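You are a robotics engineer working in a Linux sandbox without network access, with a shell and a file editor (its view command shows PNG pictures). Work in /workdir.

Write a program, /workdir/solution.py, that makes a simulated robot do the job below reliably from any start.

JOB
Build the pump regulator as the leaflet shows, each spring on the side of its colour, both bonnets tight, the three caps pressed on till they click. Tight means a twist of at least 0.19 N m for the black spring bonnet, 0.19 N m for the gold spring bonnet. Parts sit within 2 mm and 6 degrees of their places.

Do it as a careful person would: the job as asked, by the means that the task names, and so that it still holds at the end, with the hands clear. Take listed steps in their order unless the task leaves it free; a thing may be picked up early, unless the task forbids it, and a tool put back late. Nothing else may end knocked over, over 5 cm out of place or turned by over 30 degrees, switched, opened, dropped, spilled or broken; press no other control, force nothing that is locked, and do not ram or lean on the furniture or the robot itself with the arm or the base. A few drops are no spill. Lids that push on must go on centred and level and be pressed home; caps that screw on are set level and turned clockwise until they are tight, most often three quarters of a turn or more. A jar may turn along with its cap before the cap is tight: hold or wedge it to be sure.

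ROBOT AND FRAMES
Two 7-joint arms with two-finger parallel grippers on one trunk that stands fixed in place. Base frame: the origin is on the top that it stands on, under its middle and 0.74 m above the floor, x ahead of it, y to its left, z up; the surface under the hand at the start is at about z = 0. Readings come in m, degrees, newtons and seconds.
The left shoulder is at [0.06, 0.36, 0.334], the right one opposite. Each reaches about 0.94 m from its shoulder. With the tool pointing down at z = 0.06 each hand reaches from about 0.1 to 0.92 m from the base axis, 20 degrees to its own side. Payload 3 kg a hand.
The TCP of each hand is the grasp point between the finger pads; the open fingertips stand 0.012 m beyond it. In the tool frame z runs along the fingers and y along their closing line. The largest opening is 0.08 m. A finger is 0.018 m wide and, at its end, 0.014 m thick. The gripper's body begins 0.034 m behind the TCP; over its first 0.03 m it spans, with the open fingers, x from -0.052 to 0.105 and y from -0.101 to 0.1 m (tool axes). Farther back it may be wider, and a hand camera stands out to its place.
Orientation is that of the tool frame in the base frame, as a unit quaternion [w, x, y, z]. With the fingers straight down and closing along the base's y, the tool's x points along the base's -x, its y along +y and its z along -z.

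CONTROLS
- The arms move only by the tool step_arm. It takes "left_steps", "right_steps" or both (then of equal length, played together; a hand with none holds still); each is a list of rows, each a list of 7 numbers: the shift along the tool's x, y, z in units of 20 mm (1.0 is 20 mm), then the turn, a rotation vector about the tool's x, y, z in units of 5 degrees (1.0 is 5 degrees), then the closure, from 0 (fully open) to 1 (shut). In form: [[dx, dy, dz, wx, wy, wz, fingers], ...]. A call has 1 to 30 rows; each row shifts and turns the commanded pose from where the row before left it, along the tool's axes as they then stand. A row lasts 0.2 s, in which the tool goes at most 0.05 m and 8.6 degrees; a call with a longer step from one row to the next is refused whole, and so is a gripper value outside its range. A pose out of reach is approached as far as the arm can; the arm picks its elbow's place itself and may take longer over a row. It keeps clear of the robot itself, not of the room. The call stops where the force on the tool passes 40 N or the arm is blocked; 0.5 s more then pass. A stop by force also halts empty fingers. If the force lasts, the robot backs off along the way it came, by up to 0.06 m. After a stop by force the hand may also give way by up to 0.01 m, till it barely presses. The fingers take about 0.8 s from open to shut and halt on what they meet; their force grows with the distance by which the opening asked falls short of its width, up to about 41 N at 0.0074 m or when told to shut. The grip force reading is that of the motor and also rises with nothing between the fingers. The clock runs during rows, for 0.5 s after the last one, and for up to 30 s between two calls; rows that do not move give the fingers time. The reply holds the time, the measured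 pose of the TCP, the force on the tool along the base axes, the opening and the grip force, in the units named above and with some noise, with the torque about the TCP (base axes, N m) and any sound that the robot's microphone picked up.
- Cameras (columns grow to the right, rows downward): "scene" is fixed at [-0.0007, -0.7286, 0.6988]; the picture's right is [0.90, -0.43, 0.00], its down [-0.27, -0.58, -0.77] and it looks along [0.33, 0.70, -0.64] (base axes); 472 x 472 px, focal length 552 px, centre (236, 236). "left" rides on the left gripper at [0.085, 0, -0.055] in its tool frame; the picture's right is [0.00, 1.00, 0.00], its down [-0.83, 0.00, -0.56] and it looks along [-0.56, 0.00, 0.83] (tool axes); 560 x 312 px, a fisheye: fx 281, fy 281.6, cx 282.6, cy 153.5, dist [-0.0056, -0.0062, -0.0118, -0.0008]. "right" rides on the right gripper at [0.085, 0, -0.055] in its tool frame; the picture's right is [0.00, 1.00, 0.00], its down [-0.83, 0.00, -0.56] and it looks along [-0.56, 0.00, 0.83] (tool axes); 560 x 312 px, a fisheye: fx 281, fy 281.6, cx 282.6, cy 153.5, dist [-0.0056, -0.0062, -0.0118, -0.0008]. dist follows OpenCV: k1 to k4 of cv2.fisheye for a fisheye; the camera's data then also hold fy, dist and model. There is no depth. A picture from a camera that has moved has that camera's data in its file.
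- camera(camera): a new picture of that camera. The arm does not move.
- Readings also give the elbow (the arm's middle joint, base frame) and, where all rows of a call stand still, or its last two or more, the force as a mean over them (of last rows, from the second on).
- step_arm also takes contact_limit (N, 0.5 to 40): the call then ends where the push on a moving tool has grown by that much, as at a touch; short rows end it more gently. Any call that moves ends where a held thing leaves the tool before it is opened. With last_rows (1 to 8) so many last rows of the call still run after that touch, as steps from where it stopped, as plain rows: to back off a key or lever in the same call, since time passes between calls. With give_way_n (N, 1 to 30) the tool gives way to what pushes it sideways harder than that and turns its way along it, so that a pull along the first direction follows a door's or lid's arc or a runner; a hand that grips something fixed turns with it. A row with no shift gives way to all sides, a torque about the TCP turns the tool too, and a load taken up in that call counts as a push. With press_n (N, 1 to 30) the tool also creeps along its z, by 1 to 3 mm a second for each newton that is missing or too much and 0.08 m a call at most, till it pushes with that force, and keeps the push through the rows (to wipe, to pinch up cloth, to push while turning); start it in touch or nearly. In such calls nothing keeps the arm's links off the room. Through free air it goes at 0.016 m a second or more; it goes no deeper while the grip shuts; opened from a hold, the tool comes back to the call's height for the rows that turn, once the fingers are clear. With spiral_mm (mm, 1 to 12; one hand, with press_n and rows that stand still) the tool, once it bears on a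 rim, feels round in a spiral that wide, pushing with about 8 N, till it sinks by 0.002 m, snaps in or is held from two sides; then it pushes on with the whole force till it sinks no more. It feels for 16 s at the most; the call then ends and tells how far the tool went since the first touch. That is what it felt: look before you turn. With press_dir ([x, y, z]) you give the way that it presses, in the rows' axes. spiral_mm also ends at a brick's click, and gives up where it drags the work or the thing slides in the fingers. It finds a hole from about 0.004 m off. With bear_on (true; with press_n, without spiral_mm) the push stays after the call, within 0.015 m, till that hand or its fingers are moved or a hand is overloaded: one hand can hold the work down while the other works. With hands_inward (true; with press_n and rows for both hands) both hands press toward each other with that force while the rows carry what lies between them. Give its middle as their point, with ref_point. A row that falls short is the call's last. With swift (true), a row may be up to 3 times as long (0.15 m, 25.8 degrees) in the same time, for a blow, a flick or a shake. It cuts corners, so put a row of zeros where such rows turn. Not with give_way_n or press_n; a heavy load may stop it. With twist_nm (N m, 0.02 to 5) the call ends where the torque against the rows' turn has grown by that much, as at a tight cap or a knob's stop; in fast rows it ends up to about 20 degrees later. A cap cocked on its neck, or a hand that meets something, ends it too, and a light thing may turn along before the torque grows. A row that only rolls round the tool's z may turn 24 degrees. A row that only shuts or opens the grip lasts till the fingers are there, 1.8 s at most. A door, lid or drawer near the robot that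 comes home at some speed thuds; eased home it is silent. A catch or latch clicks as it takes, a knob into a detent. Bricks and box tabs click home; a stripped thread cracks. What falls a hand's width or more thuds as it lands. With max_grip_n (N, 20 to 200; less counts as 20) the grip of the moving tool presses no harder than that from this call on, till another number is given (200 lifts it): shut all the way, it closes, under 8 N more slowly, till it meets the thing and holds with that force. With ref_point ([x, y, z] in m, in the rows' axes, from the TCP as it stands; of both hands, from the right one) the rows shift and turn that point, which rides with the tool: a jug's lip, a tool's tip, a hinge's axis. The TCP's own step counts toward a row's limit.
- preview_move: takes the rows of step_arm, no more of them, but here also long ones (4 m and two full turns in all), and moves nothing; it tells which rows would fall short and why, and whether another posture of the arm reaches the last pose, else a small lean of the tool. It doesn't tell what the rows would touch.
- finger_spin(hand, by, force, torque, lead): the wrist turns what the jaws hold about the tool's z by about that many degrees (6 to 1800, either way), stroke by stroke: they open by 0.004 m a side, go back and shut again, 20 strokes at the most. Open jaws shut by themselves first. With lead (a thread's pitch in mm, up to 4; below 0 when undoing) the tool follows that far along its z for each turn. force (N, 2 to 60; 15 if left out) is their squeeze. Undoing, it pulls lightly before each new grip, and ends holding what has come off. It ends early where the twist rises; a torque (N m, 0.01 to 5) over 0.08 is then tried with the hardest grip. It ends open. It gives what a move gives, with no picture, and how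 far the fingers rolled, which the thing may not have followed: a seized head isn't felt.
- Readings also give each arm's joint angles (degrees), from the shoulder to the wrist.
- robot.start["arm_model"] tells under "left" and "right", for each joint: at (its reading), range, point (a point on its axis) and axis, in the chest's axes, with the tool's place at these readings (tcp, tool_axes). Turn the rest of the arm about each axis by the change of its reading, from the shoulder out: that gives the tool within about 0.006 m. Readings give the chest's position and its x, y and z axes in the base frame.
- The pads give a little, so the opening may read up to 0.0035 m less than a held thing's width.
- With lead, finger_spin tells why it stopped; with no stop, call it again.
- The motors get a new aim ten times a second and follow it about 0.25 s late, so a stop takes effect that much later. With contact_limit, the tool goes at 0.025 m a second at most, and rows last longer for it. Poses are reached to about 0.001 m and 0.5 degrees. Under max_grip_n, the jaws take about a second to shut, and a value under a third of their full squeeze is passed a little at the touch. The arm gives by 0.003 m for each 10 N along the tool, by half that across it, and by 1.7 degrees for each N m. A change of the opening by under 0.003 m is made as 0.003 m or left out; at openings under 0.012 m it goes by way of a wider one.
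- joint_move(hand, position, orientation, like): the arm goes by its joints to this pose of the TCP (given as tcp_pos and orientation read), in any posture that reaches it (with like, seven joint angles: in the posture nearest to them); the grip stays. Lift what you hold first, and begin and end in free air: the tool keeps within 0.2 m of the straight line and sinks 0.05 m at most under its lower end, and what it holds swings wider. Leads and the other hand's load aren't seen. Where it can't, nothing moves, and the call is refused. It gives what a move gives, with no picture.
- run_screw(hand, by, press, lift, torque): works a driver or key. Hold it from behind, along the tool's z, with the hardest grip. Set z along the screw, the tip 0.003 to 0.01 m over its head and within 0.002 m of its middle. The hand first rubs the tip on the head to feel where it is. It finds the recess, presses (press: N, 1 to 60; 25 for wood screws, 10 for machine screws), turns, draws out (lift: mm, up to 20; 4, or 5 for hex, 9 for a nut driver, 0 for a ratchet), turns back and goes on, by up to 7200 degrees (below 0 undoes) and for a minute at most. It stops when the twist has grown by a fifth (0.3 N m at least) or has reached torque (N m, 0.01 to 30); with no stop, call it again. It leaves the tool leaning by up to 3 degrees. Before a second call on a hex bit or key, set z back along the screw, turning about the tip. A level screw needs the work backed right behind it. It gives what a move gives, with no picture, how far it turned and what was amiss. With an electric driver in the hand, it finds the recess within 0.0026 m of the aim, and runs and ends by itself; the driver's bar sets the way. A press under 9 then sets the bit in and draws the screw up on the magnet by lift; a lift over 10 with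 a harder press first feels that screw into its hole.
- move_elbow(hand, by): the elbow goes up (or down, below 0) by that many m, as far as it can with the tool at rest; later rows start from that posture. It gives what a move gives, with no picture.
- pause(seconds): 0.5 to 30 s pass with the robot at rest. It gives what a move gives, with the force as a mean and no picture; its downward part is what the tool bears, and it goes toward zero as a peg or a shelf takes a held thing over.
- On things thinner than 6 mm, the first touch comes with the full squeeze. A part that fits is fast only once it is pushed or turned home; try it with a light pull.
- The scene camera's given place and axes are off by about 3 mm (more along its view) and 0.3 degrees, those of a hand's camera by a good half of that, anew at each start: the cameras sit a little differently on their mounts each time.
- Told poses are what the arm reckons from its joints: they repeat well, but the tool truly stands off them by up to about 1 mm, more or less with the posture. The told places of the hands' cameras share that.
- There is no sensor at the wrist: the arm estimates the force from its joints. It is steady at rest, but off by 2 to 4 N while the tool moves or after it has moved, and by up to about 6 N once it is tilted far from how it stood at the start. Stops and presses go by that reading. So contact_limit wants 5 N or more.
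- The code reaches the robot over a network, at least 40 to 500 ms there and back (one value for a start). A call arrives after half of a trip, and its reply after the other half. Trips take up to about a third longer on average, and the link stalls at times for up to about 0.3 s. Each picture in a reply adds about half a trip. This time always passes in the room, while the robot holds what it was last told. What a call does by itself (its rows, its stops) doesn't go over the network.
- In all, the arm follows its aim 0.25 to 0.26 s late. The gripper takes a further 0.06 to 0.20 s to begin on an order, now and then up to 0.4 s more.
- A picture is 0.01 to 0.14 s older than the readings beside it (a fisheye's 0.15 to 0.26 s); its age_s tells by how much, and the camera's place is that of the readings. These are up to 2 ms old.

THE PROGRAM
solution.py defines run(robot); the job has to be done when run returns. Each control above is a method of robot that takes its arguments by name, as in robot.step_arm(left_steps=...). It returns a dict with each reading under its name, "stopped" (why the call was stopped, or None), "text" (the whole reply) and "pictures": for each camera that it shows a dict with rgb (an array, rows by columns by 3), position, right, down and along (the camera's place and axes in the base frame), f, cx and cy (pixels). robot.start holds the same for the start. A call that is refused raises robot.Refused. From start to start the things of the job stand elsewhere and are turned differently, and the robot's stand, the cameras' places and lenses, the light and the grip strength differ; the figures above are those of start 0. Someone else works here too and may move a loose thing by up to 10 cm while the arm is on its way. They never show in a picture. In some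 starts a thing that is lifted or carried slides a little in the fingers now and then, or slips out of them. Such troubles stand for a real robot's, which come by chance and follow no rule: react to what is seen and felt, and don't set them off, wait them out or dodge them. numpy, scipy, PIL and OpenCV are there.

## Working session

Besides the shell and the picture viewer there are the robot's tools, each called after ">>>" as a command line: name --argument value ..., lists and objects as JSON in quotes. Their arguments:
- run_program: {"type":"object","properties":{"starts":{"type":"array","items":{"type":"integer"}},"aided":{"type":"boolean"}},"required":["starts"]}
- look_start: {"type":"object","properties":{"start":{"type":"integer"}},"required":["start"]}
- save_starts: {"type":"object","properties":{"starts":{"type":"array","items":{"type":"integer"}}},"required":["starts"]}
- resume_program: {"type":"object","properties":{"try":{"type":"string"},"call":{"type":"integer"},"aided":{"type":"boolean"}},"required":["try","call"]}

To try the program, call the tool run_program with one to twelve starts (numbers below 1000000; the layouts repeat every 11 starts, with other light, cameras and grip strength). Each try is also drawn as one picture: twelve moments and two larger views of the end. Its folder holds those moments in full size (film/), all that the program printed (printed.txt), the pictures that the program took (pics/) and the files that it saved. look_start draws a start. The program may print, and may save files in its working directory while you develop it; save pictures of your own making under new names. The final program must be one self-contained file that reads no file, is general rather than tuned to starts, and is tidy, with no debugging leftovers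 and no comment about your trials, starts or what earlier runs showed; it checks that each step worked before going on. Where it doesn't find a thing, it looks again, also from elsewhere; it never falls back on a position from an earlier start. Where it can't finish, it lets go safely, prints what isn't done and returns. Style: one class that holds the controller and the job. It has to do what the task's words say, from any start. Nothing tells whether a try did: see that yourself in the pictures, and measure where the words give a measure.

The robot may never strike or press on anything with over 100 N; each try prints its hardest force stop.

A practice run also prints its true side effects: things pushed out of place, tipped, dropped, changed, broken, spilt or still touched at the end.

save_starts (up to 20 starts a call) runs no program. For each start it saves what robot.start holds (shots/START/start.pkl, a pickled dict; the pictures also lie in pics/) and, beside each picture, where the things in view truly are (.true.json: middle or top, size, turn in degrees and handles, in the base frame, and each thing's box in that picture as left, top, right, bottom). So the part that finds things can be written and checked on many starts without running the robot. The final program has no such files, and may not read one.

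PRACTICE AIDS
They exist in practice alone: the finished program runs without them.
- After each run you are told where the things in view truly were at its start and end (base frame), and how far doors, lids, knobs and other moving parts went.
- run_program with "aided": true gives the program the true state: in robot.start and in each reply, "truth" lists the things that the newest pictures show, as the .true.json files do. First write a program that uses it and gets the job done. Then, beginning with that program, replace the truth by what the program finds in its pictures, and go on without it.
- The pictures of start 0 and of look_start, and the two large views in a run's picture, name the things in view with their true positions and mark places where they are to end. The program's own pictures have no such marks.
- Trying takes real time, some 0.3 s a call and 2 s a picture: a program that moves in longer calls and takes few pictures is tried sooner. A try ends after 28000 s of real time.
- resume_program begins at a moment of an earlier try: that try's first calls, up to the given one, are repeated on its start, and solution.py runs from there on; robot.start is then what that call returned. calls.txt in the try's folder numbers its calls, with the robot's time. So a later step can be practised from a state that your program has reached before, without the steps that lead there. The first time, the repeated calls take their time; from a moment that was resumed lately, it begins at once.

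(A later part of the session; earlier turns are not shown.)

```bash
cd /workdir && sed -n 1,330p src/40_job.py
```

```text
    # ---------------------------------------------------------------- keeping track of the parts

    def loose(self):
        return [thing for thing in self.things if 'step' not in thing]

    def steps_left(self):
        return [step for step in STEPS if all(thing.get('step') != step for thing in self.things)]

    def missing(self):
        """The kinds of the parts whose place is not known."""
        kinds = [step.kind for step in STEPS]
        for thing in self.things + [self.held] * bool(self.held):
            kinds.remove(thing['kind'])
        return kinds

    def others(self, thing):
        return [other for other in self.things if other is not thing]

    def doubt(self, thing):
        """Forgets where a part is, and has it looked for there."""
        self.things = self.others(thing)
        self.doubts.append(self.middle(thing))

    def fitted(self, step):
        """A step's part in its final place."""
        top = 78 if 'spool' in step.kind else 68
        return dict(kind=step.kind, foot=self.port(step.side) + step.rest * MM * UP, axis=UP,
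                    sunk=max(0, top - step.rest), step=step)

    def started(self, step):
        """A cap or bonnet that stands in its port and has yet to be made fast."""
        thing = self.fitted(step)
        del thing['step']
        return dict(thing, foot=thing['foot'] + STANDOFF[step.fitting] * MM * UP)

    def clear_arms(self):
        for hand in sorted(SIDE, key=lambda hand: -abs(self.pose(hand)[0][1])):
            places = self.pose(hand)[0] * [1, 1, 0], np.array(READY[:3]) * [1, SIDE[hand], 0]
            self.play(hand, self.rows(hand, [(place + READY[2] * UP, self.frame(0.0)) for place in places], 0.045))
            self.swing(hand, *PARKED)

    def views_from(self, hand, stations):
        """Takes a picture at each station (x, y, z, yaw) that the hand gets to."""
        self.use(hand)
        self.closure[hand] = 0.0
        views = []
        for *place, yaw in stations:
            if self.reachable(hand, self.route(hand, np.array(place), self.frame(yaw))):
                self.travel(hand, np.array(place), self.frame(yaw))
                views.append(self.look(hand))
        return views

    def survey(self, shift=0.0):
        """Looks over the whole bench with both hands, and finds the fixtures and all loose parts anew."""
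        views = {hand: self.views_from(hand, [(x - shift, side * (y + shift), z, side * (yaw - 400 * shift))
                                              for x, y, z, yaw in SURVEY]) for hand, side in SIDE.items()}
        if not self.body:
            self.find_body(sum(views.values(), []))
        if not self.body:
            return
        for hand in reversed(SIDE):
            if 'body' not in self.cameras[hand] and not self.things:
                close = self.views_from(hand, [(*self.port(side)[:2], z, SIDE[hand] * yaw)
                                               for side, z, yaw in CLOSE_UPS])
                self.calibrate(hand, views[hand][2::3] + close)
                views[hand] += close
        views = sum(views.values(), [])
        self.things = [thing for thing in self.things if 'step' in thing]
        self.find_fixtures(views)
        self.find_bench(views)
        found, self.doubts = self.detect(views, self.missing())
        self.things += found
        tell(self, *self.things)

    def look_round(self, spot):
        """Looks at a spot from three sides, and finds anew the parts that are in doubt there."""
        log('look round', spot)
        views, low = [], max(0.14, self.at_points(self.swollen(self.relief(), 0.03), spot) + 0.02)
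        for middle in (0, 120, 240):
            options = [(abs(turn) / 15 - tilt / 10 + 60 * rise, spot * [1, 1, 0] + (low + rise) * UP
                        - short * self.heading(middle + turn), (middle + turn, tilt, 0), 0.08)
                       for turn in (0, 20, -20, 40, -40) for tilt in (0, -15) for rise in (0, 0.03, 0.07)
                       for short in (0.03, 0.08)]
            found = self.choose(options, self.relief(), self.either_hand(), 0.0)
            if found:
                hand, point, axes, _ = found
                self.closure[hand] = 0.0
                self.travel(hand, point, axes)
                views.append(self.look(hand))
        if views:
            self.review(views)
            self.look_in_port(views, spot)
            self.things += self.detect(views, self.missing(), [(c - 0.2, c + 0.2) for c in spot[:2]])[0]
            tell(self, *self.loose())

    def look_in_port(self, views, spot):
        """Takes note of the next part if it stands in its port; caps and bonnets then still have to be made fast."""
        step = self.steps_left()[0]
        thing = self.started(step) if step.fitting in STANDOFF else self.fitted(step)
        near = np.linalg.norm((spot - thing['foot'])[:2]) < 0.05
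        if near and step.kind in self.missing() and self.shows(thing, views):
            self.things.append(thing)

    def review(self, views):
        """Checks the loose parts and the carriers against fresh views, and doubts those that are gone."""
        for thing in self.loose():
            away = min(np.linalg.norm(self.seen_from(view, self.middle(thing))) for view in views)
            if away < 0.4 and not thing.get('sunk'):
                seen = self.match(thing, views, self.evidence_for(thing, views), 0.006)
                log('      review', thing['kind'], round(away, 2), 'fit', round(seen['fit'], 2), 'seen', round(seen['seen'], 2), np.round((seen['foot'] - thing['foot']) * 1000, 1)) if seen['fit'] < 0.7 and seen['seen'] > 0.4 else None
                if seen['seen'] > 0.4 and seen['fit'] < (0.35 if away < 0.25 else -0.2):
                    self.doubt(thing)
        for carrier in self.carriers:
            top = [self.block(carrier, (-70, 70), (-15, 15), (18,))]
            shown = np.concatenate([view['shares']['bench'][self.cover(view, top) & view['clear']] for view in views])
            if len(shown) > 500 and shown.mean() > 0.3 * 255:
                log('      carrier gone', carrier, shown.mean())
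                self.stale = True

    def evidence_for(self, thing, views):
        return self.colour_evidence(views, PARTS[thing['kind']].colour, self.others(thing))

    def search(self, step):
        """The loose parts for a step; looks again, first near by and then all over, where something is amiss."""
        for attempt in range(4):
            if attempt:
                self.doubts, self.stale = [], False
                self.survey(0.02 * attempt)
            while self.doubts and not self.stale:
                spot = self.doubts.pop()
                if self.missing():
                    self.look_round(spot)
            if step not in self.steps_left():
                raise self.Upset('the part is in its place already')
            found = [thing for thing in self.loose() if thing['kind'] == step.kind]
            if found and not self.stale:
                return found
        raise self.Failed(f'the {step.kind} is not to be found')

    # ---------------------------------------------------------------- taking and setting down

    def reach(self, hand, point, axes, hover):
        """Travels to some way over a pose, and arrives with the elbow up."""
        above = point + hover * self.way_out(point, axes)
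        arrived = self.travel(hand, above, axes)
        if arrived and self.cramped(hand, 60):
            self.retire(hand)
            arrived = self.travel(hand, above, axes)
        if not arrived:
            self.blocked.append((hand, point, self.angles(axes), 8))
            self.retire(hand)
            raise self.Upset('the hand did not get there')
        if self.elbow_aside(hand) > 25:
            self.note(self.robot.move_elbow(hand=hand, by=0.1))
            log('   elbow', self.now[hand + '_joint angles'], self.now['t'])

    def close_in(self, hand, point, axes, height, step, limit):
        """Feels its way to some height over a pose; tells whether it met anything; backs out if the arm falls short."""
        way = self.way_out(point, axes)
        self.move(hand, point + height * way, axes, step, contact_limit=limit)
        log('   arrived', height, np.round((self.pose(hand)[0] - point - height * way) * 1000, 1))
        if not self.now['stopped'] and np.linalg.norm(self.pose(hand)[0] - point - height * way) > 0.004:
            self.blocked.append((hand, point, self.angles(axes), 12))
            self.move(hand, point + 0.06 * way, axes, 0.01)
            raise self.Upset('the arm falls short')
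        return bool(self.now['stopped'])

    def confirm(self, thing, views):
        """Trims the place of a part by close views; raises Upset if it is not as it was known."""
        newest = views[-1]
        if self.hidden(thing, newest['at'], newest['tool']):
            newest['clear'] &= ~self.cover(newest, self.fixed_pieces() + self.own_pieces(), 2)
            log('   hidden', [round(self.in_view(view, thing), 2) for view in views])
        self.review([newest])
        if self.doubts or self.stale:
            raise self.Upset('something has been moved')
        if max(self.in_view(view, thing) for view in views) < 0.4:
            return
        images = self.evidence_for(thing, views)
        seen = thing if thing.get('sunk') else self.match(thing, views, images, 0.006)
        seen = self.refine(self.refine(seen if seen.get('seen', 1) > 0.5 else thing, views), views, 0.001)
        seen = self.likeliest(seen, views, images)
        log('   confirm', thing['kind'], 'fit', round(seen.get('fit', 9), 2), 'seen', round(seen.get('seen', 9), 2), 'edges', round(seen['edges'], 2), np.round((self.middle(seen) - self.middle(thing)) * 1000, 1))
        tell(self, seen)
        plain = seen['edges'] > 0.33 and seen.get('fit', 1) > 0.6
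        if plain and seen['kind'] != thing['kind']:
            self.misjudged.append(thing)
            self.doubt(thing)
            raise self.Upset('it is another part')
        if plain:
            seen = self.right_way_up(seen, views)
            thing.update(foot=seen['foot'], axis=seen['axis'])
        elif not self.count_like(thing, self.doubted):
            self.doubted.append(thing)
            self.doubt(thing)
            raise self.Upset('the part is not as it seemed')

    def in_view(self, view, thing):
        """How much of a part a view can show."""
        shown = view['clear'][self.cover(view, self.hulls(thing))]
        return shown.sum() / (len(shown) + 1)

    def view_from_above(self, hand, opening):
        """A view of what lies under the fingers, from a little farther ahead if the hand has room there."""
        at, tool = self.pose(hand)
        ahead = at - 0.04 * tool[:, 0] * [1, 1, 0]
        room = self.swollen(np.maximum(self.relief(), self.own), 0.006)
        if -tool[2, 2] < 0.97 or self.depth_in(room, ahead + self.hand_points(opening) @ tool.T) > 0:
            return self.look(hand)
        self.move(hand, ahead, tool)
        view = self.look(hand)
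        self.move(hand, at, tool)
        return view

    def pick(self, thing, grasp):
        """Takes a loose part by a chosen grasp and lifts it."""
        hand, point, axes, opening = grasp
        self.closure[hand] = 1 - opening / 0.08
        way, views = self.way_out(point, axes), []
        self.reach(hand, point, axes, 0.06)
        for height in (0.028, 0.0):
            views.append(self.look(hand) if views else self.view_from_above(hand, opening))
            middle, axis = self.middle(thing), thing['axis']
            self.confirm(thing, views)
            turn = self.wrap(self.bearing(thing['axis']) - self.bearing(axis)) * (self.stance(thing) == 'lying')
            if np.linalg.norm(self.middle(thing) - middle) > 0.003 or abs(turn) > 4 or thing['axis'] @ axis < 0.99:
                thing['trims'] = thing.get('trims', 0) + 1
                if thing['trims'] > 2:
                    self.doubt(thing)
                raise self.Upset('the part lies a little otherwise')
            spin = Rotation.from_euler('z', turn, degrees=True).as_matrix()
            point, axes = self.middle(thing) + spin @ (point - middle), spin @ axes
            if self.close_in(hand, point, axes, height, 0.01 if height else 0.005, 8):
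                state(self, hand, 'TOUCH')
                self.blocked.append((hand, point, self.angles(axes), 25))
                self.back_off(hand, thing, point + 0.06 * way)
            if height:
                self.settle(hand, point + height * way, axes)
        self.set_jaws(hand, 0.0)
        state(self, hand, 'shut')
        if not self.as_wide_as(hand, thing):
            self.set_jaws(hand, opening)
            self.back_off(hand, thing, point + 0.06 * way)
        self.take_in(hand, thing)
        self.lift(hand, point + 0.06 * way)

    def as_wide_as(self, hand, thing):
        """Tells whether the shut fingers stand as far apart as they should on a part."""
        part, tool = PARTS[thing['kind']], self.pose(hand)[1]
        least = min(part.rings[-1][1], *(2 * ring[2] for ring in part.rings))
        most = np.ptp(np.vstack(self.hulls(thing)) @ tool[:, 1]) / MM
        if self.stance(thing) == 'upright' and tool[2, 2] < -0.87:
            least = most = part.width
        return least - 3.7 < self.opening(hand) / MM < most + 1.2

    def back_off(self, hand, thing, place):
        """Gives up a grasp and has the part looked for again."""
        self.lift(hand, place)
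        self.misjudged.append(thing)
        self.doubt(thing)
        raise self.Upset('the grasp missed')

    def take_in(self, hand, thing):
        """Notes how a part that still rests in its place sits between the shut fingers."""
        at, tool = self.pose(hand)
        middle, axis = (self.middle(thing) - at) @ tool, thing['axis'] @ tool
        if abs(axis[1]) < 0.7 and abs(tool[2, 1]) < 0.05:
            middle, axis = middle * [1, 0, 1], self.unit(axis * [1, 0, 1])
        self.things = self.others(thing)
        self.held = dict(kind=thing['kind'], foot=middle - axis * self.length(thing['kind']) / 2, axis=axis,
                         width=self.opening(hand))

    def carried(self, at, tool):
        """The held part in the base frame, with the tool at a pose."""
        return dict(kind=self.held['kind'], foot=at + tool @ self.held['foot'], axis=tool @ self.held['axis'])

    def released(self, at, tool):
        """The held part as it comes to rest on the bench when it is let go at a pose."""
        thing = self.carried(at, tool)
        slope = min([90, -90, *PARTS[thing['kind']].lies], key=lambda slope: abs(slope - self.slope(thing['axis'][2])))
        spot = thing['foot'] if slope == 90 else self.middle(thing)
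        return self.posed(thing['kind'], spot * [1, 1, 0], slope, self.bearing(thing['axis']))

    def sits_fast(self, hand, view):
        """Notes by how much the held part has slid down in the fingers; tells whether they still hold it as before."""
        at, tool = self.pose(hand)
        thing = self.carried(at, tool)
        drop, _, found = self.fit([view], [(self.hulls(thing, 48), PARTS[thing['kind']].colour)], at,
                                  self.shifts(0.008, UP) + self.shifts(0.0006, tool[:, 1]))
        log('   sits', thing['kind'], round(found, 2), np.round(drop * 1000, 1), 'w', self.opening(hand), self.held['width'])
        tell(self, thing)
        if drop[2] < -0.0015 and found > 0.4:
            self.held['foot'] = self.held['foot'] + drop[2] * tool[2]
        return abs(self.opening(hand) - self.held['width']) < 0.002 and found > 0.2

    def set_down(self, hand):
        """Puts the held part where it is easy to take again, upright if the hand allows it."""
        heights = self.relief()
        maps = [self.swollen(heights, margin) for margin in MARGINS]
        found = self.choose(self.resting_options(hand), heights, {hand: 0}, 0.035,
                            lambda *pose: self.handy(self.released(*pose), maps))
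        found = found or self.choose(self.resting_options(hand), heights, {hand: 0}, 0.035)
        if not found:
            raise self.Failed(f'there is no room to set the {self.held["kind"]} down')
        _, point, axes, opening = found
        self.reach(hand, point, axes, 0.035)
        self.close_in(hand, point, axes, 0.01, 0.005, 6)
        for _ in range(3):
            before = self.pose(hand)[0][2]
            self.close_in(hand, point, axes, -0.006, 0.0015, 5)
            if not point[2] + 0.003 < self.pose(hand)[0][2] < before - 0.002:
                break
        state(self, hand, 'set down %.1f' % ((self.pose(hand)[0] - point)[2] * 1000))
        self.let_go(hand, opening, self.released(*self.pose(hand)), 0.06)

    def let_go(self, hand, opening, thing, rise):
        self.held = None
        self.things.append(thing)
        self.set_jaws(hand, opening)
        self.lift(hand, self.work_free(hand) + rise * UP)

    def work_free(self, hand):
        """Begins to raise the opened hand, and rocks it where a pad clings to the part; returns where it stood."""
        at, tool = self.pose(hand)
        for rock in (0, 8, -8, 12, -12, 16, -16, 20, -20):
            if 'force' not in str(self.move(hand, at + 0.008 * UP, tool, 0.004, contact_limit=10)):
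                break
            state(self, hand, 'CLINGS')
            for turn in (Rotation.from_euler('y', rock, degrees=True).as_matrix(), np.eye(3)):
```

```bash
cd /workdir && cat src/00_head.py; cat src/99_dev.py; cat build.sh; cat src/exp12.py; cat runs/068_start175/printed.txt
```

```text
"""Builds the pump regulator with a two-armed robot."""
from collections import namedtuple
from itertools import product

import cv2
import numpy as np
from scipy.spatial.transform import Rotation

MM = 0.001
UP = np.array([0.0, 0.0, 1.0])
ORIGIN = dict(centre=np.zeros(3), yaw=0.0)
SIDE = {'left': 1, 'right': -1}

# A part is a turned shape; its rings are (from, to, radius) along the axis, in mm from the foot. 'grip' is the height
# of the grasp point over the foot, 'width' what the jaws then hold, 'lies' the slopes in degrees at which it can lie.
Part = namedtuple('Part', 'colour rings grip width lies')
PARTS = {
    'damping jet': Part('brass', [(0, 18, 6.5)], 21, 13, [0]),
    'jet cap': Part('yellow', [(0, 8, 6.5), (8, 11, 12), (11, 23, 9)], 24.5, 18, [39, -15]),
    'pressure spool': Part('grey', [(0, 43, 6), (43, 53, 4)], 46, 12, [0]),
    'flow spool': Part('grey', [(0, 43, 7.5), (43, 53, 4)], 46, 15, [0]),
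    'spring seat': Part('brass', [(0, 9, 10.5), (9, 15, 6.3)], 14, 21, [0, -42]),
    'red regulator spring': Part('red', [(0, 36, 10)], 30, 20, [0]),
    'green regulator spring': Part('green', [(0, 36, 10)], 30, 20, [0]),
    'spring guide': Part('grey', [(0, 12, 6.3), (12, 21, 10.5)], 25, 21, [21]),
    'black spring bonnet': Part('grey', [(0, 47, 16.5), (47, 73, 17.5), (73, 84, 6)], 64, 35, [1]),
    'gold spring bonnet': Part('brass', [(0, 47, 18.5), (47, 73, 19.5), (73, 84, 8)], 64, 39, [1]),
    'red tamper cap': Part('red', [(0, 18, 10.5)], 17, 21, [0]),
    'green tamper cap': Part('green', [(0, 18, 12.5)], 17, 25, [0]),
}

# The leaflet's steps: the part, its port (1 red, 0 middle, -1 green), how it is fitted, and four heights of its foot
# in mm: where it meets what it goes into, where it is surely in, how low the hand may bring it, and where it ends.
Step = namedtuple('Step', 'kind side fitting rim inside low rest')
STEPS = [Step('damping jet', 0, 'sunk', 68, 63.5, 60, 39),
         Step('jet cap', 0, 'snapped', 68, 65, 56, 59),
         Step('pressure spool', 1, 'sunk', 78, 51, 47, 35),
         Step('flow spool', -1, 'sunk', 78, 51, 47, 35),
         Step('spring seat', 1, 'laid', 88, 82.5, 75, 78),
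         Step('spring seat', -1, 'laid', 88, 82.5, 75, 78),
         Step('red regulator spring', 1, 'laid', 93, 90.2, 84, 87),
         Step('green regulator spring', -1, 'laid', 93, 90.2, 84, 87),
         Step('spring guide', 1, 'laid', 123, 116.5, 108, 111),
         Step('spring guide', -1, 'laid', 123, 116.5, 108, 111),
         Step('black spring bonnet', 1, 'screwed', 132, 81, 70, 67),
         Step('gold spring bonnet', -1, 'screwed', 132, 81, 70, 67),
         Step('red tamper cap', 1, 'snapped', 151, 144.5, 136, 139),
         Step('green tamper cap', -1, 'snapped', 151, 144.5, 136, 139)]
# How far, in mm, the parts that have to be made fast stand over their places before that.
STANDOFF = {'snapped': 2, 'screwed': 6}
# Where, in mm along the tool's x and y, a part is tried in its opening: with a feeling spiral, or by touch alone.
WIDE_AIMS = [(0, 0), (2, 0), (-2, 0)]
FINE_AIMS = [(0, 0), (-1.3, 0), (1.3, 0), (0, 0), (0, 1.2), (0, -1.2), (-2.6, 0), (2.6, 0),
             (-1.5, 1.2), (-1.5, -1.2), (1.5, 1.2), (1.5, -1.2)]
# The twist, in N m, to which the bonnets are run down; their pitch in mm; the least turn, in degrees, that seats one.
TWIST, PITCH, LEAST_TURN = 0.3, 1.5, 900
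# The pushes, in N, that are tried on a cap while it is in the grip, and then with the fingertips on its top.
GRIP_PUSHES, TIP_PUSHES = (16, 23), (23, 30)

# Stations of the left hand (x, y, z, yaw); the right one mirrors them. It looks at the bench from those of SURVEY.
READY, PARKED = (0.44, 0.44, 0.36, 0), (0.15, 0.83, 0.38, 45)
SURVEY = [(0.39, 0.42, 0.27, 0), (0.33, 0.24, 0.21, 70), (0.36, 0.12, 0.27, 0), (0.27, 0.13, 0.21, -90),
          (0.27, 0.13, 0.21, -160), (0.34, 0.12, 0.27, -175), (0.4, 0.42, 0.27, -175), (0.38, 0.4, 0.21, -90)]
# Where each hand looks at the body from: the port, the height and the yaw.
CLOSE_UPS = [(0, 0.135, -175), (0, 0.135, -90), (1, 0.15, 0), (-1, 0.15, 0)]

# The hand as prisms, in mm in the tool frame: half the width along y, and the outline in x and z.
HAND = [(103, [(-21, -34), (21, -34), (32, -95), (32, -112), (-32, -112), (-32, -95)]),
        (19, [(-28, -43), (-53, -43), (-53, -83), (-28, -83)]),
        (8, [(28, -86), (76, -65), (80, -74), (30, -97)]),
        (18, [(95, -48), (110, -70), (90, -84), (75, -62)]),
        (46, [(-46, -112), (46, -112), (46, -200), (-46, -200)])]
# The tilts of the tool, in degrees, that are weighed for taking a part, and for one that is held.
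GRASP_TILTS = (0, 10, -10, 18, -18, 26, -26, 33, -33, 39, -41, -50, -56, -62)
TILTS = np.arange(-80, 80.1, 0.25)
# How the tool may lean toward the foot of a lying part, and roll about that part, in degrees.
SIDE_LEANS, SIDE_ROLLS = (50, 45, 39, 33, 27, 20, 10, 0, -10, -20, -32), (0, 8, -8, 15, -15, 22, -22)
# How far, in m, the pads may stand off the middle of a part that lies in a corner.
SKEW_SHIFTS = (0, 0.004, -0.004, 0.007, -0.007, 0.01, -0.01, 0.013, -0.013)
# The place of a hand's camera in the tool frame.
EYE = np.array([0.085, 0.0, -0.055])

# The part of the bench that is searched, in x and y.
BENCH = ((-0.04, 0.66), (-0.55, 0.64))
# The height map of the bench: its corner, its cell and its size in cells.
MAP_CORNER, MAP_CELL, MAP_SHAPE = np.array([-0.25, -0.95]), 0.002, (600, 950)
# The margins, in m, by which the room round the hand is rated.
MARGINS = (0.002, 0.004, 0.007, 0.011, 0.016)

# Colours as (red - green, green - blue) over brightness, in a picture balanced on the bench's own colour.
COLOURS = {'grey': (-0.075, -0.245), 'brass': (0.17, 0.34), 'yellow': (0.01, 0.72), 'red': (1.1, -0.13),
           'green': (-0.87, 0.43), 'blue': (-0.32, -0.93)}
# From how strong a tint on a pixel counts as showing a colour; blue is told from grey by its strength.
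FAINTEST = {'grey': 0.078, 'brass': 0.19, 'yellow': 0.22, 'red': 0.22, 'green': 0.22}
# Fisheye pictures are redrawn as those of a pinhole camera with this size and focal length.
VIEW_SIZE, VIEW_FOCUS = np.array([800, 400]), 300.0


np.set_printoptions(precision=4, suppress=True, linewidth=200)
OWN = {}
LOG = open('log.txt', 'w')
COUNT = [0]
def log(*a):
    print(*a, file=LOG, flush=True)

def keep(self, hand, reply):
    import pickle, sys
    COUNT[0] += 1
    f = sys._getframe(2)
    tag = f.f_code.co_name
    state = {k: getattr(self, k, None) for k in ('things', 'carriers', 'body', 'leaflet', 'held', 'stack')}
    state['things'] = [dict(t, step=tuple(t['step'])) if 'step' in t else t for t in state['things']]
    state['cameras'] = {h: {k: v for k, v in c.items() if k != 'lens'} for h, c in self.cameras.items()}
    pickle.dump(dict(pic=reply['pictures'][hand], truth=reply.get('truth'), now={k: v for k, v in self.now.items() if k not in ('pictures', 'truth', 'text')}, hand=hand, tag=tag, state=state), open('s%03d_%s.pkl' % (COUNT[0], tag), 'wb'))
    log('  [pic %d %s t=%s]' % (COUNT[0], tag, self.now['t']))
    self.truth = reply.get('truth')
    for t in self.truth or []: TRUTH.setdefault(t['name'], []).append((COUNT[0], t))

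TRUTH = {}
def tell(self, *things):
    for thing in things:
        c = TRUTH.get(thing['kind'], [])[-6:]
        m = self.middle(thing)
        if c:
            n, t = min(c, key=lambda e: np.linalg.norm(m - e[1]['centre']) + 1e-3 * (COUNT[0] - e[0]))
            log('         truth', thing['kind'], self.stance(thing), m, 'err', np.round((m - t['centre']) * 1000, 1), 'tilt', t['tilt'], 'age', COUNT[0] - n)
        else:
            log('         known', thing['kind'], self.stance(thing), m)

def state(self, hand, tag):
    log('  ', tag, self.pose(hand)[0], 'F', self.force(hand), 'T', self.now[hand + '_torque'], 'w', self.opening(hand), self.now[hand + '_grasp_force'], self.now['stopped'], 't', self.now['t'])
#!/bin/bash
# dev build: numbered sources plus optional experiment file
cd /workdir; cat $(ls src/[0-9]*.py) "$@" > solution.py; python3 -m py_compile solution.py


def run(robot):
    import pickle
    a = Assembler(robot)
    st = pickle.load(open('/workdir/runs/055_start159/s092_pick.pkl', 'rb'))['state'] if False else None
    h = a.active = 'right'
    print(a.chain[h]['points'][:3], robot.start[h + '_joint angles'], a.pose(h)[0])
    a.body = dict(centre=np.array([0.32, 0.03, 0.0]), yaw=0.0)
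    a.leaflet = dict(centre=np.array([0.47, 0.018, 0.0]), yaw=1.0)
    a.things = [a.fitted(s) for s in STEPS[:10]] + [a.posed('black spring bonnet', np.array([0.456, -0.35, 0]), 90)]
    a.closure[h] = 1 - a.opening(h) / 0.08
    a.retire(h)
    print(''.join(l for l in open('log.txt') if 'preview' not in l)[-2500:])
Not done (the left arm finds no way out): gold spring bonnet, red tamper cap, green tamper cap
The hand is not clear yet: the left arm finds no way out
The hand is not clear yet: the left arm finds no way out
The hand is not clear yet: the left arm finds no way out
```

```bash
cd /workdir && sed -n 330,610p src/40_job.py
```

```text
            for turn in (Rotation.from_euler('y', rock, degrees=True).as_matrix(), np.eye(3)):
                self.play(hand, self.rows(hand, [(at, tool @ turn)], 0.004, 2.0), contact_limit=15)
        return at

    def grasp_for(self, step):
        """The part for a step that is easiest to take, and the grasp; or else a neighbour that is in the way."""
        def ways(thing):
            handover = 9 * (self.stance(thing) == 'upright')
            hands = {hand: cost + handover * (hand not in able) for hand, cost in self.either_hand().items()}
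            return self.grasp_options(thing), self.relief(thing), hands

        def ease(thing):
            return next(self.rank(*ways(thing)), (np.inf,))[0]

        def apart(thing):
            return np.linalg.norm(self.middle(thing) - self.middle(things[0]))

        things, able = self.search(step), self.hands_for(step)
        neighbours = [thing for thing in sorted(self.loose(), key=apart)[1:4] if apart(thing) < 0.13]
        for thing in (sorted(things, key=ease) if len(things) > 1 else things) + neighbours:
            grasp = self.choose(*ways(thing))
            if grasp:
                return thing, grasp
        self.misjudged.append(things[0])
        self.doubt(things[0])
        raise self.Upset('the part is out of reach')

    def fetch(self, step):
        """Gets a step's part into a hand that can fit it, top up and along the fingers; returns that hand."""
        thing, grasp = self.grasp_for(step)
        self.pick(thing, grasp)
        hand, lean = grasp[0], 90 - self.slope(-self.held['axis'][2])
        straight = lean < (3 if step.fitting == 'screwed' else 11.5)
        stands_out = self.held['foot'][2] > (PARTS[step.kind].grip - 3) * MM
        if not (thing['kind'] == step.kind and straight and stands_out and hand in self.hands_for(step)):
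            raise self.Upset('the part has to be set down first')
        return hand

    # ---------------------------------------------------------------- fitting the parts

    def shows(self, thing, views, hidden=()):
        """Tells whether views show a part's colour and outline where it is meant to stand."""
        colour, pieces = PARTS[thing['kind']].colour, self.hulls(thing, 48)
        if not pieces:
            mouth = [self.circle(thing['foot'] * [1, 1, 0] + 0.068 * UP, UP, 0.0065)]
            log('   jet', [self.share(view, colour, mouth) for view in views])
            return max(self.share(view, colour, mouth) for view in views) > 0.15
        if 'spool' in thing['kind']:
            return self.bore_light(thing['foot'] * [1, 1, 0] + 0.078 * UP, views) > 0.55
        _, _, found = self.fit(views, [(pieces, colour)], thing['foot'],
                               self.shifts(0.002, UP) + self.shifts(0.001, (1, 0, 0), (0, 1, 0)), hidden)
        log('   shows', thing['kind'], round(found, 2), [round(self.share(view, colour, pieces, hidden), 2) for view in views])
        return found > 0.36 and max(self.share(view, colour, pieces, hidden) for view in views) > 0.45

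    def bore_light(self, mouth, views):
        """How bright a bore's mouth is beside its boss: dark when it is empty, bright with a spool in it."""
        rings, ratios = np.stack([self.circle(mouth, UP, radius * MM) for radius in (4.5, 10.3)]), []
        for view in views:
            pixels = self.project(view, rings)
            if self.sample(view['clear'].astype(np.uint8), pixels).mean() > 0.7:
                bore, boss = np.median(self.sample(view['rgb'], pixels).max(2), 1)
                ratios.append(bore / (boss + 1))
        log('   bore', np.round(ratios, 2))
        return np.median(ratios or [0.0])

    def share(self, view, colour, pieces, hidden=()):
        """How much of what a view shows of some pieces has a colour."""
        shown = view['shares'][colour][self.cover(view, pieces) & view['clear'] & ~self.cover(view, hidden, 2)]
        return shown.sum() / 255 / (len(shown) + 1)

    def present(self, hand, step):
        """Holds the part upright over its port; returns the tool's pose at which the foot meets the rim."""
        tilt, rim = TILTS[self.slopes_held().argmax()], self.port(step.side) + step.rim * MM * UP
        options = [(abs(yaw) / 5, rim + 0.003 * UP - self.frame(yaw, tilt) @ self.held['foot'], (yaw, tilt, 0),
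                    self.opening(hand) + 0.012) for yaw in range(-180, 180, 20)]
        found = self.choose(options, self.relief(), {hand: 0}, 0.02)
        if not found:
            self.unfit.append((hand, step))
            raise self.Upset('this hand cannot bring the part to its port')
        _, point, axes, _ = found
        self.reach(hand, point, axes, 0.025)
        view = self.look(hand)
        if not self.sits_fast(hand, view):
            raise self.Upset('the part has slid in the fingers')
        stack = [thing for thing in self.things if 'step' in thing and thing['step'].side == step.side]
        if stack and stack[-1]['step'].fitting == 'laid':
            if not self.shows(stack[-1], [view], self.hulls(self.carried(*self.pose(hand)))):
                self.doubt(stack[-1])
                raise self.Upset('the part below has been knocked off')
        return rim - axes @ self.held['foot'], axes

    def lower(self, hand, step, entry, axes):
        """Lowers the held part past its rim, feeling for the opening; tells whether it has gone in."""
        firm = step.fitting in ('sunk', 'snapped') or step.kind == 'spring seat'
        inside = entry[2] - (step.rim - step.inside) * MM
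        for x, y in WIDE_AIMS if firm else FINE_AIMS:
            place = entry + axes @ [x, y, 0] * MM * [1, 1, 0]
            self.move(hand, place + 0.004 * UP, axes, 0.005)
            self.settle(hand, place + 0.004 * UP, axes)
            self.move(hand, place - (step.rim - step.low) * MM * UP, axes, 0.002, contact_limit=5)
            state(self, hand, 'peck %s sunk %.1f of %.1f' % ((x, y), (entry[2] - self.pose(hand)[0][2]) * 1000, step.rim - step.inside))
            if firm and self.pose(hand)[0][2] > inside:
                push = 4 if 'spool' in step.kind else 6
                self.play(hand, self.still(hand, 2), press_n=push, spiral_mm=3, press_dir=(-axes[2]).tolist())
                state(self, hand, 'spiral sunk %.1f' % ((entry[2] - self.pose(hand)[0][2]) * 1000))
                log('   ', [l for l in self.now['text'].split('\n') if not l.startswith(('left', 'right', 'chest', 't:', 'truth'))][:4])
            if self.pose(hand)[0][2] < inside and (step.fitting != 'snapped' or self.press_home(hand, step)):
                return True
            self.move(hand, self.pose(hand)[0] * [1, 1, 0] + (entry[2] + 0.004) * UP, axes, 0.005)
        return False

    def press(self, hand, pushes):
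        """Presses straight down, harder and harder, till a click is heard, and then eases off."""
        down = (-self.pose(hand)[1][2]).tolist()
        for push in pushes:
            if not self.clicked:
                self.play(hand, self.still(hand, 8), press_n=push, press_dir=down)
                state(self, hand, 'press %d' % push)
        self.play(hand, self.still(hand, 6), press_n=3, press_dir=down)
        state(self, hand, 'eased')
        return self.clicked

    def press_home(self, hand, step):
        """Presses a cap till it clicks; if it sits on its seat but the pads slide on it, with the shut fingertips."""
        cap, (at, tool) = self.started(step), self.pose(hand)
        seated = np.linalg.norm(self.carried(at, tool)['foot'] - cap['foot']) < 0.003
        log('   seated', np.round((self.carried(at, tool)['foot'] - cap['foot']) * 1000, 1))
        if self.press(hand, GRIP_PUSHES) or not seated:
            return self.clicked
        top, axes = cap['foot'] + (self.length(step.kind) + self.tip_reach(0)) * UP, self.frame(self.angles(tool)[0])
        self.let_go(hand, self.opening(hand) + 0.014, cap, 0.035)
        self.set_jaws(hand, 0.0)
        self.move(hand, top + 0.008 * UP, axes, 0.005)
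        self.move(hand, top - 0.005 * UP, axes, 0.002, contact_limit=5)
        state(self, hand, 'on top %.1f' % ((self.pose(hand)[0] - top)[2] * 1000))
        self.press(hand, TIP_PUSHES)
        self.lift(hand, top + 0.01 * UP)
        if not self.clicked:
            raise self.Upset('the cap has not clicked')
        self.things = self.others(cap)
        return True

    def find_thread(self, hand, step):
        """Feels the held bonnet down onto its thread if it stands on the rim of the boss."""
        at, tool = self.pose(hand)
        if self.carried(at, tool)['foot'][2] > self.started(step)['foot'][2] + 0.0018:
            self.play(hand, self.still(hand, 2), press_n=6, spiral_mm=3, press_dir=(-tool[2]).tolist())
            state(self, hand, 'THREAD from %s' % at)
            if self.pose(hand)[0][2] > at[2] - 0.001:
                self.move(hand, at, tool, 0.002)

    def stands_twist(self, hand):
        """Tells whether the bonnet between the fingers stands against being turned on."""
        self.set_jaws(hand, 0.0)
        stop = self.play(hand, [[0, 0, 0, 0, 0, 0.2, 1.0]] * 15, twist_nm=TWIST)
        state(self, hand, 'twist')
        return 'torque' in str(stop)

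    def screw_down(self, hand, step):
        """Runs the bonnet between the fingers down; tells whether it got tight."""
        if self.held:
            self.find_thread(hand, step)
        self.held = None
        for _ in range(5):
            self.note(self.robot.finger_spin(hand=hand, by=720, force=30, torque=TWIST, lead=PITCH))
            self.turned += self.now['fingers rolled']
            state(self, hand, 'spin %s' % self.now.get('fingers rolled'))
            stop, astray = self.now['stopped'], np.linalg.norm((self.pose(hand)[0] - self.port(step.side))[:2])
            if astray > 0.005 or stop and 'twist' not in stop:
                return False
            if stop and self.turned > LEAST_TURN and self.stands_twist(hand):
                return True
        if self.turned < 90:
            self.turned = 0.0
        return False

    def grip_again(self, step):
        """Brings a hand back round a bonnet that has been started on its thread; returns that hand."""
        thing, part = self.search(step)[0], PARTS[step.kind]
        if np.linalg.norm(thing['foot'] - self.started(step)['foot']) > 0.005:
            self.turned = 0.0
            raise self.Upset('the bonnet has come off')
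        point = self.port(step.side) + (step.rest + 3 + part.grip) * MM * UP
        options = [(abs(yaw) / 5, point, (yaw, 0, 0), (part.width + 16) * MM) for yaw in range(-180, 180, 20)]
        self.retire(self.active)
        found = self.choose(options, self.relief(thing), dict.fromkeys(self.hands_for(step), 0), 0.045)
        if not found:
            raise self.Failed(f'the {step.kind} is out of reach')
        hand, _, axes, opening = found
        self.closure[hand] = 1 - opening / 0.08
        self.reach(hand, point, axes, 0.045)
        for height in (0.035, 0.0):
            if self.close_in(hand, point, axes, height, 0.005, 8):
                self.lift(hand, point + 0.045 * UP)
                raise self.Upset('the fingers do not get round the bonnet')
            self.settle(hand, point + height * UP, axes)
        self.things = self.others(thing)
        return hand

    def insert(self, hand, step):
        """Brings the held part into its port."""
        entry, axes = self.present(hand, step)
        self.clicked = False
        if not self.lower(hand, step, entry, axes):
            raise self.Upset('the part did not go in')

    def finish(self, hand, step):
        """Tightens a part if it is a bonnet, lets go of it and checks that it is in place."""
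        thing, opening = self.fitted(step), (PARTS[step.kind].width + 13) * MM
        if step.fitting == 'screwed' and not self.screw_down(hand, step):
            thing = self.started(step)
            self.let_go(hand, opening, thing, 0.035)
            if not self.shows(thing, [self.look(hand)]):
                self.doubt(thing)
            raise self.Upset('the bonnet is not tight yet')
        self.turned = 0.0
        self.let_go(hand, opening, thing, 0.035)
        if step.fitting not in STANDOFF:
            if not self.hulls(thing):
                yaw = self.angles(self.pose(hand)[1])[0]
                self.move(hand, self.port(step.side) + 0.125 * UP + 0.06 * self.heading(yaw), self.frame(yaw))
            if not self.shows(thing, [self.look(hand)]):
                self.doubt(thing)
                raise self.Upset('the part is not in its place')

    def work(self):
        """Takes the steps in their order, and begins a step again when it is upset."""
        tries, reason = dict.fromkeys(STEPS, 0), None
        while self.steps_left():
            step = self.steps_left()[0]
            log('=====', step.kind, step.side, self.now['t']) if not tries[step] else None
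            tries[step] += 1
            if tries[step] > 24:
                raise self.Failed(f'the {step.kind} could not be fitted: {reason}')
            try:
                if self.held:
                    self.set_down(self.active)
                if self.turned:
                    hand = self.grip_again(step)
                else:
                    hand = self.fetch(step)
                    self.insert(hand, step)
                self.finish(hand, step)
            except self.Upset as upset:
                reason = str(upset)
                log('UPSET', upset) if 'set down first' not in reason else None

    def inspect(self):
        """Looks at the finished regulator, and names the caps and bonnets that do not show in their places."""
        views = self.views_from(self.active, [(*self.port(0)[:2], 0.2, 0)])
        for step in STEPS:
            if views and step.fitting in STANDOFF and not self.shows(self.fitted(step), views):
                print(f'The {step.kind} was fitted, but does not show in its place.')

    def run(self):
        """Does the job; where it cannot, it says what is left and lets go safely."""
        try:
            self.clear_arms()
            self.survey()
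            self.work()
            self.inspect()
        except (self.Failed, self.robot.Refused) as reason:
            print(f'Not done ({reason}): ' + ', '.join(step.kind for step in self.steps_left()))
        self.withdraw()
        log('END', self.now['t'])

    def withdraw(self):
        """Sets down what is still held and takes the hand clear."""
        for _ in range(3):
            try:
                if self.held:
                    self.set_down(self.active)
                if self.active:
                    self.retire(self.active, PARKED)
                return
            except (self.Failed, self.Upset, self.robot.Refused) as reason:
                print(f'The hand is not clear yet: {reason}')


def run(robot):
    Assembler(robot).run()
```

```bash
cd /workdir && cat > /tmp/probe.py <<'EOF'
import numpy as np
from scipy.spatial.transform import Rotation
def run(robot):
    s = robot.start
    for k in ('left_tcp_pos','left_orientation','left_joint angles','left_elbow','left_grip_width','stopped','text'):
        print(k, s.get(k))
    for name, row in (('up', None),):
        w,x,y,z = s['left_orientation']
        R = Rotation.from_quat([x,y,z,w]).as_matrix()
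        print(R.round(3))
        for d in ([0,0,0.02],[0,0,0.05],[0,0,0.1],[0,0,0.2],[0.05,0,0],[-0.05,0,0],[0,0.05,0],[0,-0.05,0]):
            r = robot.preview_move(left_steps=[[*(R.T@np.array(d)/0.02).tolist(),0,0,0,0.3]])
            print(d, r['text'][:300].replace('\n',' '))
EOF
cp /tmp/probe.py solution.py
```

```text
(no output)
```

>>> resume_program --try "068_start175" --call 569

```text
start 175: the program ran to its end; ended at 975 s after 8 calls; force stops 0; side effects: none; picture: runs/069_start175/film.png
truly, at the start (base frame, m): pressure spool middle [0.249, 0.015, 0.033], turned -104.0 degrees; spring seat middle [0.121, 0.085, 0.008], turned -143.0 degrees; red regulator spring middle [0.335, -0.071, 0.018], turned -73.0 degrees; spring guide middle [0.192, 0.12, 0.011], turned -51.0 degrees; flow spool middle [0.296, 0.329, 0.027], turned 151.0 degrees; spring seat middle [0.345, -0.357, 0.008], turned 9.0 degrees; green regulator spring middle [0.279, 0.476, 0.018], turned -141.0 degrees; spring guide middle [0.38, 0.091, 0.011], turned 5.0 degrees; damping jet middle [0.15, 0.236, 0.009], turned -158.0 degrees; black spring bonnet middle [0.39, -0.034, 0.017], turned -83.0 degrees; red tamper cap middle [0.11, 0.207, 0.009], turned -79.0 degrees; gold spring bonnet middle [0.358, 0.425, 0.019], turned 152.0 degrees; green tamper cap middle [0.375, -0.163, 0.009], turned 2.0 degrees; jet cap middle [0.394, 0.222, 0.012], turned -16.0 degrees; regulator leaflet middle [0.577, 0.132, 0.133], turned -91.0 degrees
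truly, at the end (base frame, m): pressure spool middle [0.32, 0.128, 0.062], turned 46.0 degrees; red regulator spring middle [0.32, 0.128, 0.105], turned 47.0 degrees; flow spool middle [0.32, 0.032, 0.062], turned -7.0 degrees; spring seat middle [0.32, 0.032, 0.086], turned -120.0 degrees; green regulator spring middle [0.321, 0.032, 0.105], turned 89.0 degrees; spring guide middle [0.321, 0.032, 0.122], turned 5.0 degrees; black spring bonnet middle [0.32, 0.128, 0.109], turned -41.0 degrees; red tamper cap middle [0.11, 0.207, 0.009], turned -79.0 degrees; gold spring bonnet middle [0.42, 0.419, 0.042], turned 59.0 degrees; green tamper cap middle [0.375, -0.163, 0.009], turned 2.0 degrees; jet cap middle [0.32, 0.08, 0.071], turned -14.0 degrees; right spool carrier middle [0.23, 0.32, 0.009], turned -90.0 degrees; regulator leaflet middle [0.577, 0.132, 0.133], turned -91.0 degrees; valve coil middle [0.364, -0.81, 0.022], turned -90.0 degrees; valve coil middle [0.364, -0.885, 0.022], turned -90.0 degrees; valve coil middle [0.364, -0.96, 0.022], turned -90.0 degrees
left_tcp_pos [0.4197, 0.4185, 0.1222]
left_orientation [-0.001, 0.819, -0.574, 0.004]
left_joint angles [-30.9, 19.3, 25.9, 130.2, 164.8, -32.8, -63.7]
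left_elbow [0.228, 0.419, 0.608]
left_grip_width 0.0548
stopped None
text t: 973.4
left_tcp_pos: [0.4197, 0.4185, 0.1222]
left_orientation: [-0.001, 0.819, -0.574, 0.004]
left_contact_force: [0.1, -0.4, -1.1]
left_torque: [-0.01, -0.22, -0.11]
left_grip_width: 0.0548
left_grasp_force: 0.0
left_joint angles: [-30.9, 19.3, 25.9, 130.2, 164.8, -32.8, -63.7]
left_elbow: [0.228, 0.419, 0.608]
right_tcp_pos: [0.151, -0.8302, 0.3805]
right_orientation: [-0.001, 0.382, 0.924, 0.0]
right_contact_force: [-2.4, 1.0, -1.7]
right_torque: [-0.14, -0.17, 0.01]
right_grip_width: 0.0503
right_grasp_force: 0.0
right_joint angles: [-77.3, -13.7, -1.6, 126.6, -0.6, 67.2, -33.6]
right_elbow: [0.059, -0.3649, 0.661]
left joints allow a turn about the tool's z of: [0.0, 0.0]
chest position: [-0.0001, -0.0, 0.334]
chest axes: [[1.0, 0.0, 0.0], [0.0, 1.0, 0.0], [0.0, 0.0, 1.0]]
[[ 0.341 -0.94   0.008]
 [-0.94  -0.341 -0.003]
 [ 0.005 -0.006 -1.   ]]
[0, 0, 0.02] left hand would fall short: row 1 (row 1: joint 5, 6 at its end (1 is at the shoulder); short by 0.022 m and 0.0 degrees; another posture of the arm reaches the last pose)
[0, 0, 0.05] left hand would fall short: row 1 (row 1: joint 5, 6 at its end (1 is at the shoulder); short by 0.052 m and 0.0 degrees; another posture of the arm reaches the last pose)
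[0, 0, 0.1] left hand would fall short: row 1 (row 1: joint 5, 6 at its end (1 is at the shoulder); short by 0.102 m and 0.0 degrees; another posture of the arm reaches the last pose)
[0, 0, 0.2] left hand would fall short: row 1 (row 1: joint 5, 6 at its end (1 is at the shoulder); short by 0.202 m and 0.0 degrees; another posture of the arm reaches the last pose)
[0.05, 0, 0] left hand would fall short: row 1 (row 1: joint 5, 6 at its end (1 is at the shoulder); short by 0.051 m and 0.0 degrees; another posture of the arm reaches the last pose)
[-0.05, 0, 0] every row is in reach
[0, 0.05, 0] left hand would fall short: row 1 (row 1: joint 5, 6 at its end (1 is at the shoulder); short by 0.04 m and 1.0 degrees; another posture of the arm reaches the last pose)
[0, -0.05, 0] every row is in reach
```

```bash
cd /workdir && md5sum solution.py && cp /tmp/solution_068.py solution.py && md5sum solution.py && diff -rq src src_v8; cat /tmp/ed.py; ls runs | tail -3; ls runs/068_start175 | head -20; ls runs/055_start159 | head -5; tail -5 runs/055_start159/calls.txt; grep -n "159" -l runs/*/calls.txt | head -0; ls -d runs/*start159
```

```text
9ac251107754c6bcd1459ffcedfbe75e  solution.py
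834f970241a68f8ae6fd2adbdd3e9ab4  solution.py
def sub(path, old, new, count=1):
    p = '/workdir/src/' + path
    s = open(p).read()
    assert s.count(old) >= 1, (path, old[:80], 'not found')
    assert count != 1 or s.count(old) == 1, (path, old[:80], s.count(old))
    open(p, 'w').write(s.replace(old, new))
def between(path, start, end, new):
    p = '/workdir/src/' + path
    s = open(p).read()
    assert s.count(start) == 1, (start, s.count(start))
    i = s.index(start); j = s.index(end, i + 1) if end else len(s)
    open(p, 'w').write(s[:i] + new + s[j:])
068_start183
068_start184
069_start175
calls.txt
film
film.png
pics
printed.txt
solution.py
calls.txt
film
film.png
log.txt
pics
906 1249.4 s preview_move
907 1249.6 s preview_move
908 1249.8 s preview_move
909 1250.1 s preview_move
910 1250.3 s preview_move
runs/055_start159
runs/056_start159
```

```bash
cd /workdir && cat runs/056_start159/printed.txt | cut -c1-250 | tail -12; head -3 runs/056_start159/calls.txt; wc -l runs/056_start159/calls.txt; grep -n "preview_move" runs/055_start159/calls.txt | tail -400 | awk -F: '{print $1}' | tr '\n' ' ' | cut -c1-1500; echo; grep -v preview runs/055_start159/calls.txt | tail -22; grep -v "preview\|truth" runs/055_start159/log.txt | tail -22 | cut -c1-220
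cat > /tmp/probe.py <<'EOF'
def run(robot):
    s = robot.start
    for k in ('left_tcp_pos','left_orientation','left_joint angles','left_elbow','left_grip_width','stopped'):
        print(k, s.get(k))
EOF
cp /tmp/probe.py solution.py
```

```text
[[ 0.06   -0.3599  0.3339]
 [ 0.06   -0.3599  0.3339]
 [-0.0877 -0.3472  0.613 ]] [-15.6, 24.5, 21.6, 124.4, 163.4, -32.8, -161.8] [ 0.4538 -0.3497  0.1058]
   sidestep [ 0.4508 -0.3504  0.1211] right hand out of reach, approached as far as the arm can
   reared 0 [ 0.4975 -0.3488  0.411 ] [-154.0, 20.0, 163.5, 126.6, 161.2, -32.9, -159.2] None
swing right [-11.7, -29.4, -0.2, 143.6, -0.2, 65.8, -11.8] None 1236.4

1 1.5 s step_arm
2 4.5 s joint_move
3 8.0 s step_arm
821 runs/056_start159/calls.txt
6 10 14 18 22 26 30 34 38 42 46 50 54 58 62 66 70 74 78 82 86 90 94 98 102 106 110 114 130 146 160 173 177 191 205 208 221 234 238 253 256 260 264 268 273 274 275 276 277 278 279 293 300 314 326 330 332 345 353 356 362 374 381 393 401 405 417 431 435 448 459 472 475 479 483 487 488 489 490 504 512 522 530 544 557 561 575 588 600 608 620 634 638 650 659 672 673 674 675 676 677 678 679 680 681 682 683 684 685 686 687 688 689 690 691 692 693 696 697 698 699 700 701 702 703 704 705 706 707 708 709 710 711 712 713 714 715 716 717 718 719 720 721 722 723 724 725 726 727 728 729 730 731 732 733 734 735 736 737 738 739 740 741 742 743 744 745 746 747 748 749 750 751 752 753 754 755 756 757 758 759 760 761 762 763 764 765 766 767 768 769 770 771 779 780 781 782 783 784 785 786 787 788 789 791 792 793 794 795 796 799 800 801 802 803 804 805 806 807 808 809 810 811 812 813 814 815 816 817 818 819 820 821 822 823 824 825 826 827 828 829 830 831 832 833 834 835 836 839 840 841 842 843 844 845 846 847 848 849 850 851 852 853 854 855 856 857 858 859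 860 861 862 863 864 865 866 867 868 869 870 871 872 873 874 875 876 879 880 881 882 883 884 885 886 887 888 889 890 891 892 893 894 895 896 897 898 899 900 901 902 903 904 905 906 907 908 909 910 

666 1164.9 s step_arm
667 1166.1 s pause
668 1166.3 s camera
669 1168.4 s step_arm
670 1170.2 s step_arm
671 1172.3 s step_arm
694 1178.4 s step_arm
695 1179.3 s step_arm
772 1207.1 s step_arm
773 1208.9 s step_arm
774 1211.7 s step_arm
775 1212.8 s step_arm
776 1213.9 s step_arm
777 1215.4 s step_arm
778 1216.5 s step_arm
790 1220.8 s step_arm
797 1223.1 s step_arm
798 1224.0 s step_arm
837 1232.9 s step_arm
838 1233.8 s step_arm
877 1242.7 s step_arm
878 1243.6 s step_arm
  try 2.5 right [ 0.455  -0.245   0.0639] [60.  0.  0.] 0.0511
  try 2.5 right [ 0.455  -0.245   0.0639] [90.  0.  0.] 0.0511
  try 2.5 right [ 0.455  -0.245   0.0639] [180.   0.   0.] 0.0511
  try 2.4 right [ 0.455  -0.28    0.0639] [0. 0. 0.] 0.0511
  try 2.4 right [ 0.455  -0.28    0.0639] [30.  0.  0.] 0.0511
  try 2.4 right [ 0.455  -0.28    0.0639] [60.  0.  0.] 0.0511
  try 2.4 right [ 0.455  -0.28    0.0639] [90.  0.  0.] 0.0511
  try 2.4 right [ 0.455  -0.28    0.0639] [180.   0.   0.] 0.0511
  try 2.2 right [ 0.455  -0.35    0.0639] [300.   0.   0.] 0.0511
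  try 2.2 right [ 0.455  -0.35    0.0639] [330.   0.   0.] 0.0511
  try 2.2 right [ 0.455  -0.35    0.0639] [270.   0.   0.] 0.0511
  try 2.2 right [ 0.455  -0.35    0.0639] [0. 0. 0.] 0.0511
chosen after 49
travel right [ 0.455  -0.35    0.0989] [-0.  0.  0.] top 0.128 miss 0.0018 None [-14.5, 25.8, 20.2, 123.8, 163.6, -32.5, -162.1]
   arrived 0.01 [ 0.5 -0.1  1. ]
   arrived -0.006 [ 0.5 -0.   6.2]
   set down 0.2 [ 0.4555 -0.35    0.0641] F [-1.4 -0.9 -0.9] T [0.16, -0.12, 0.22] w 0.0351 43.3 stopped in row 10 (right hand): the force on the tool changed by as much as was asked; the commanded pose now lies on the r
   sidestep [ 0.454  -0.3499  0.1057] right hand out of reach, approached as far as the arm can
   sidestep [ 0.416  -0.3152  0.1369] right hand out of reach, approached as far as the arm can
   sidestep [ 0.4151 -0.3151  0.1437] right hand out of reach, approached as far as the arm can
   sidestep [ 0.4137 -0.3152  0.148 ] right hand out of reach, approached as far as the arm can
END 1243.6
```

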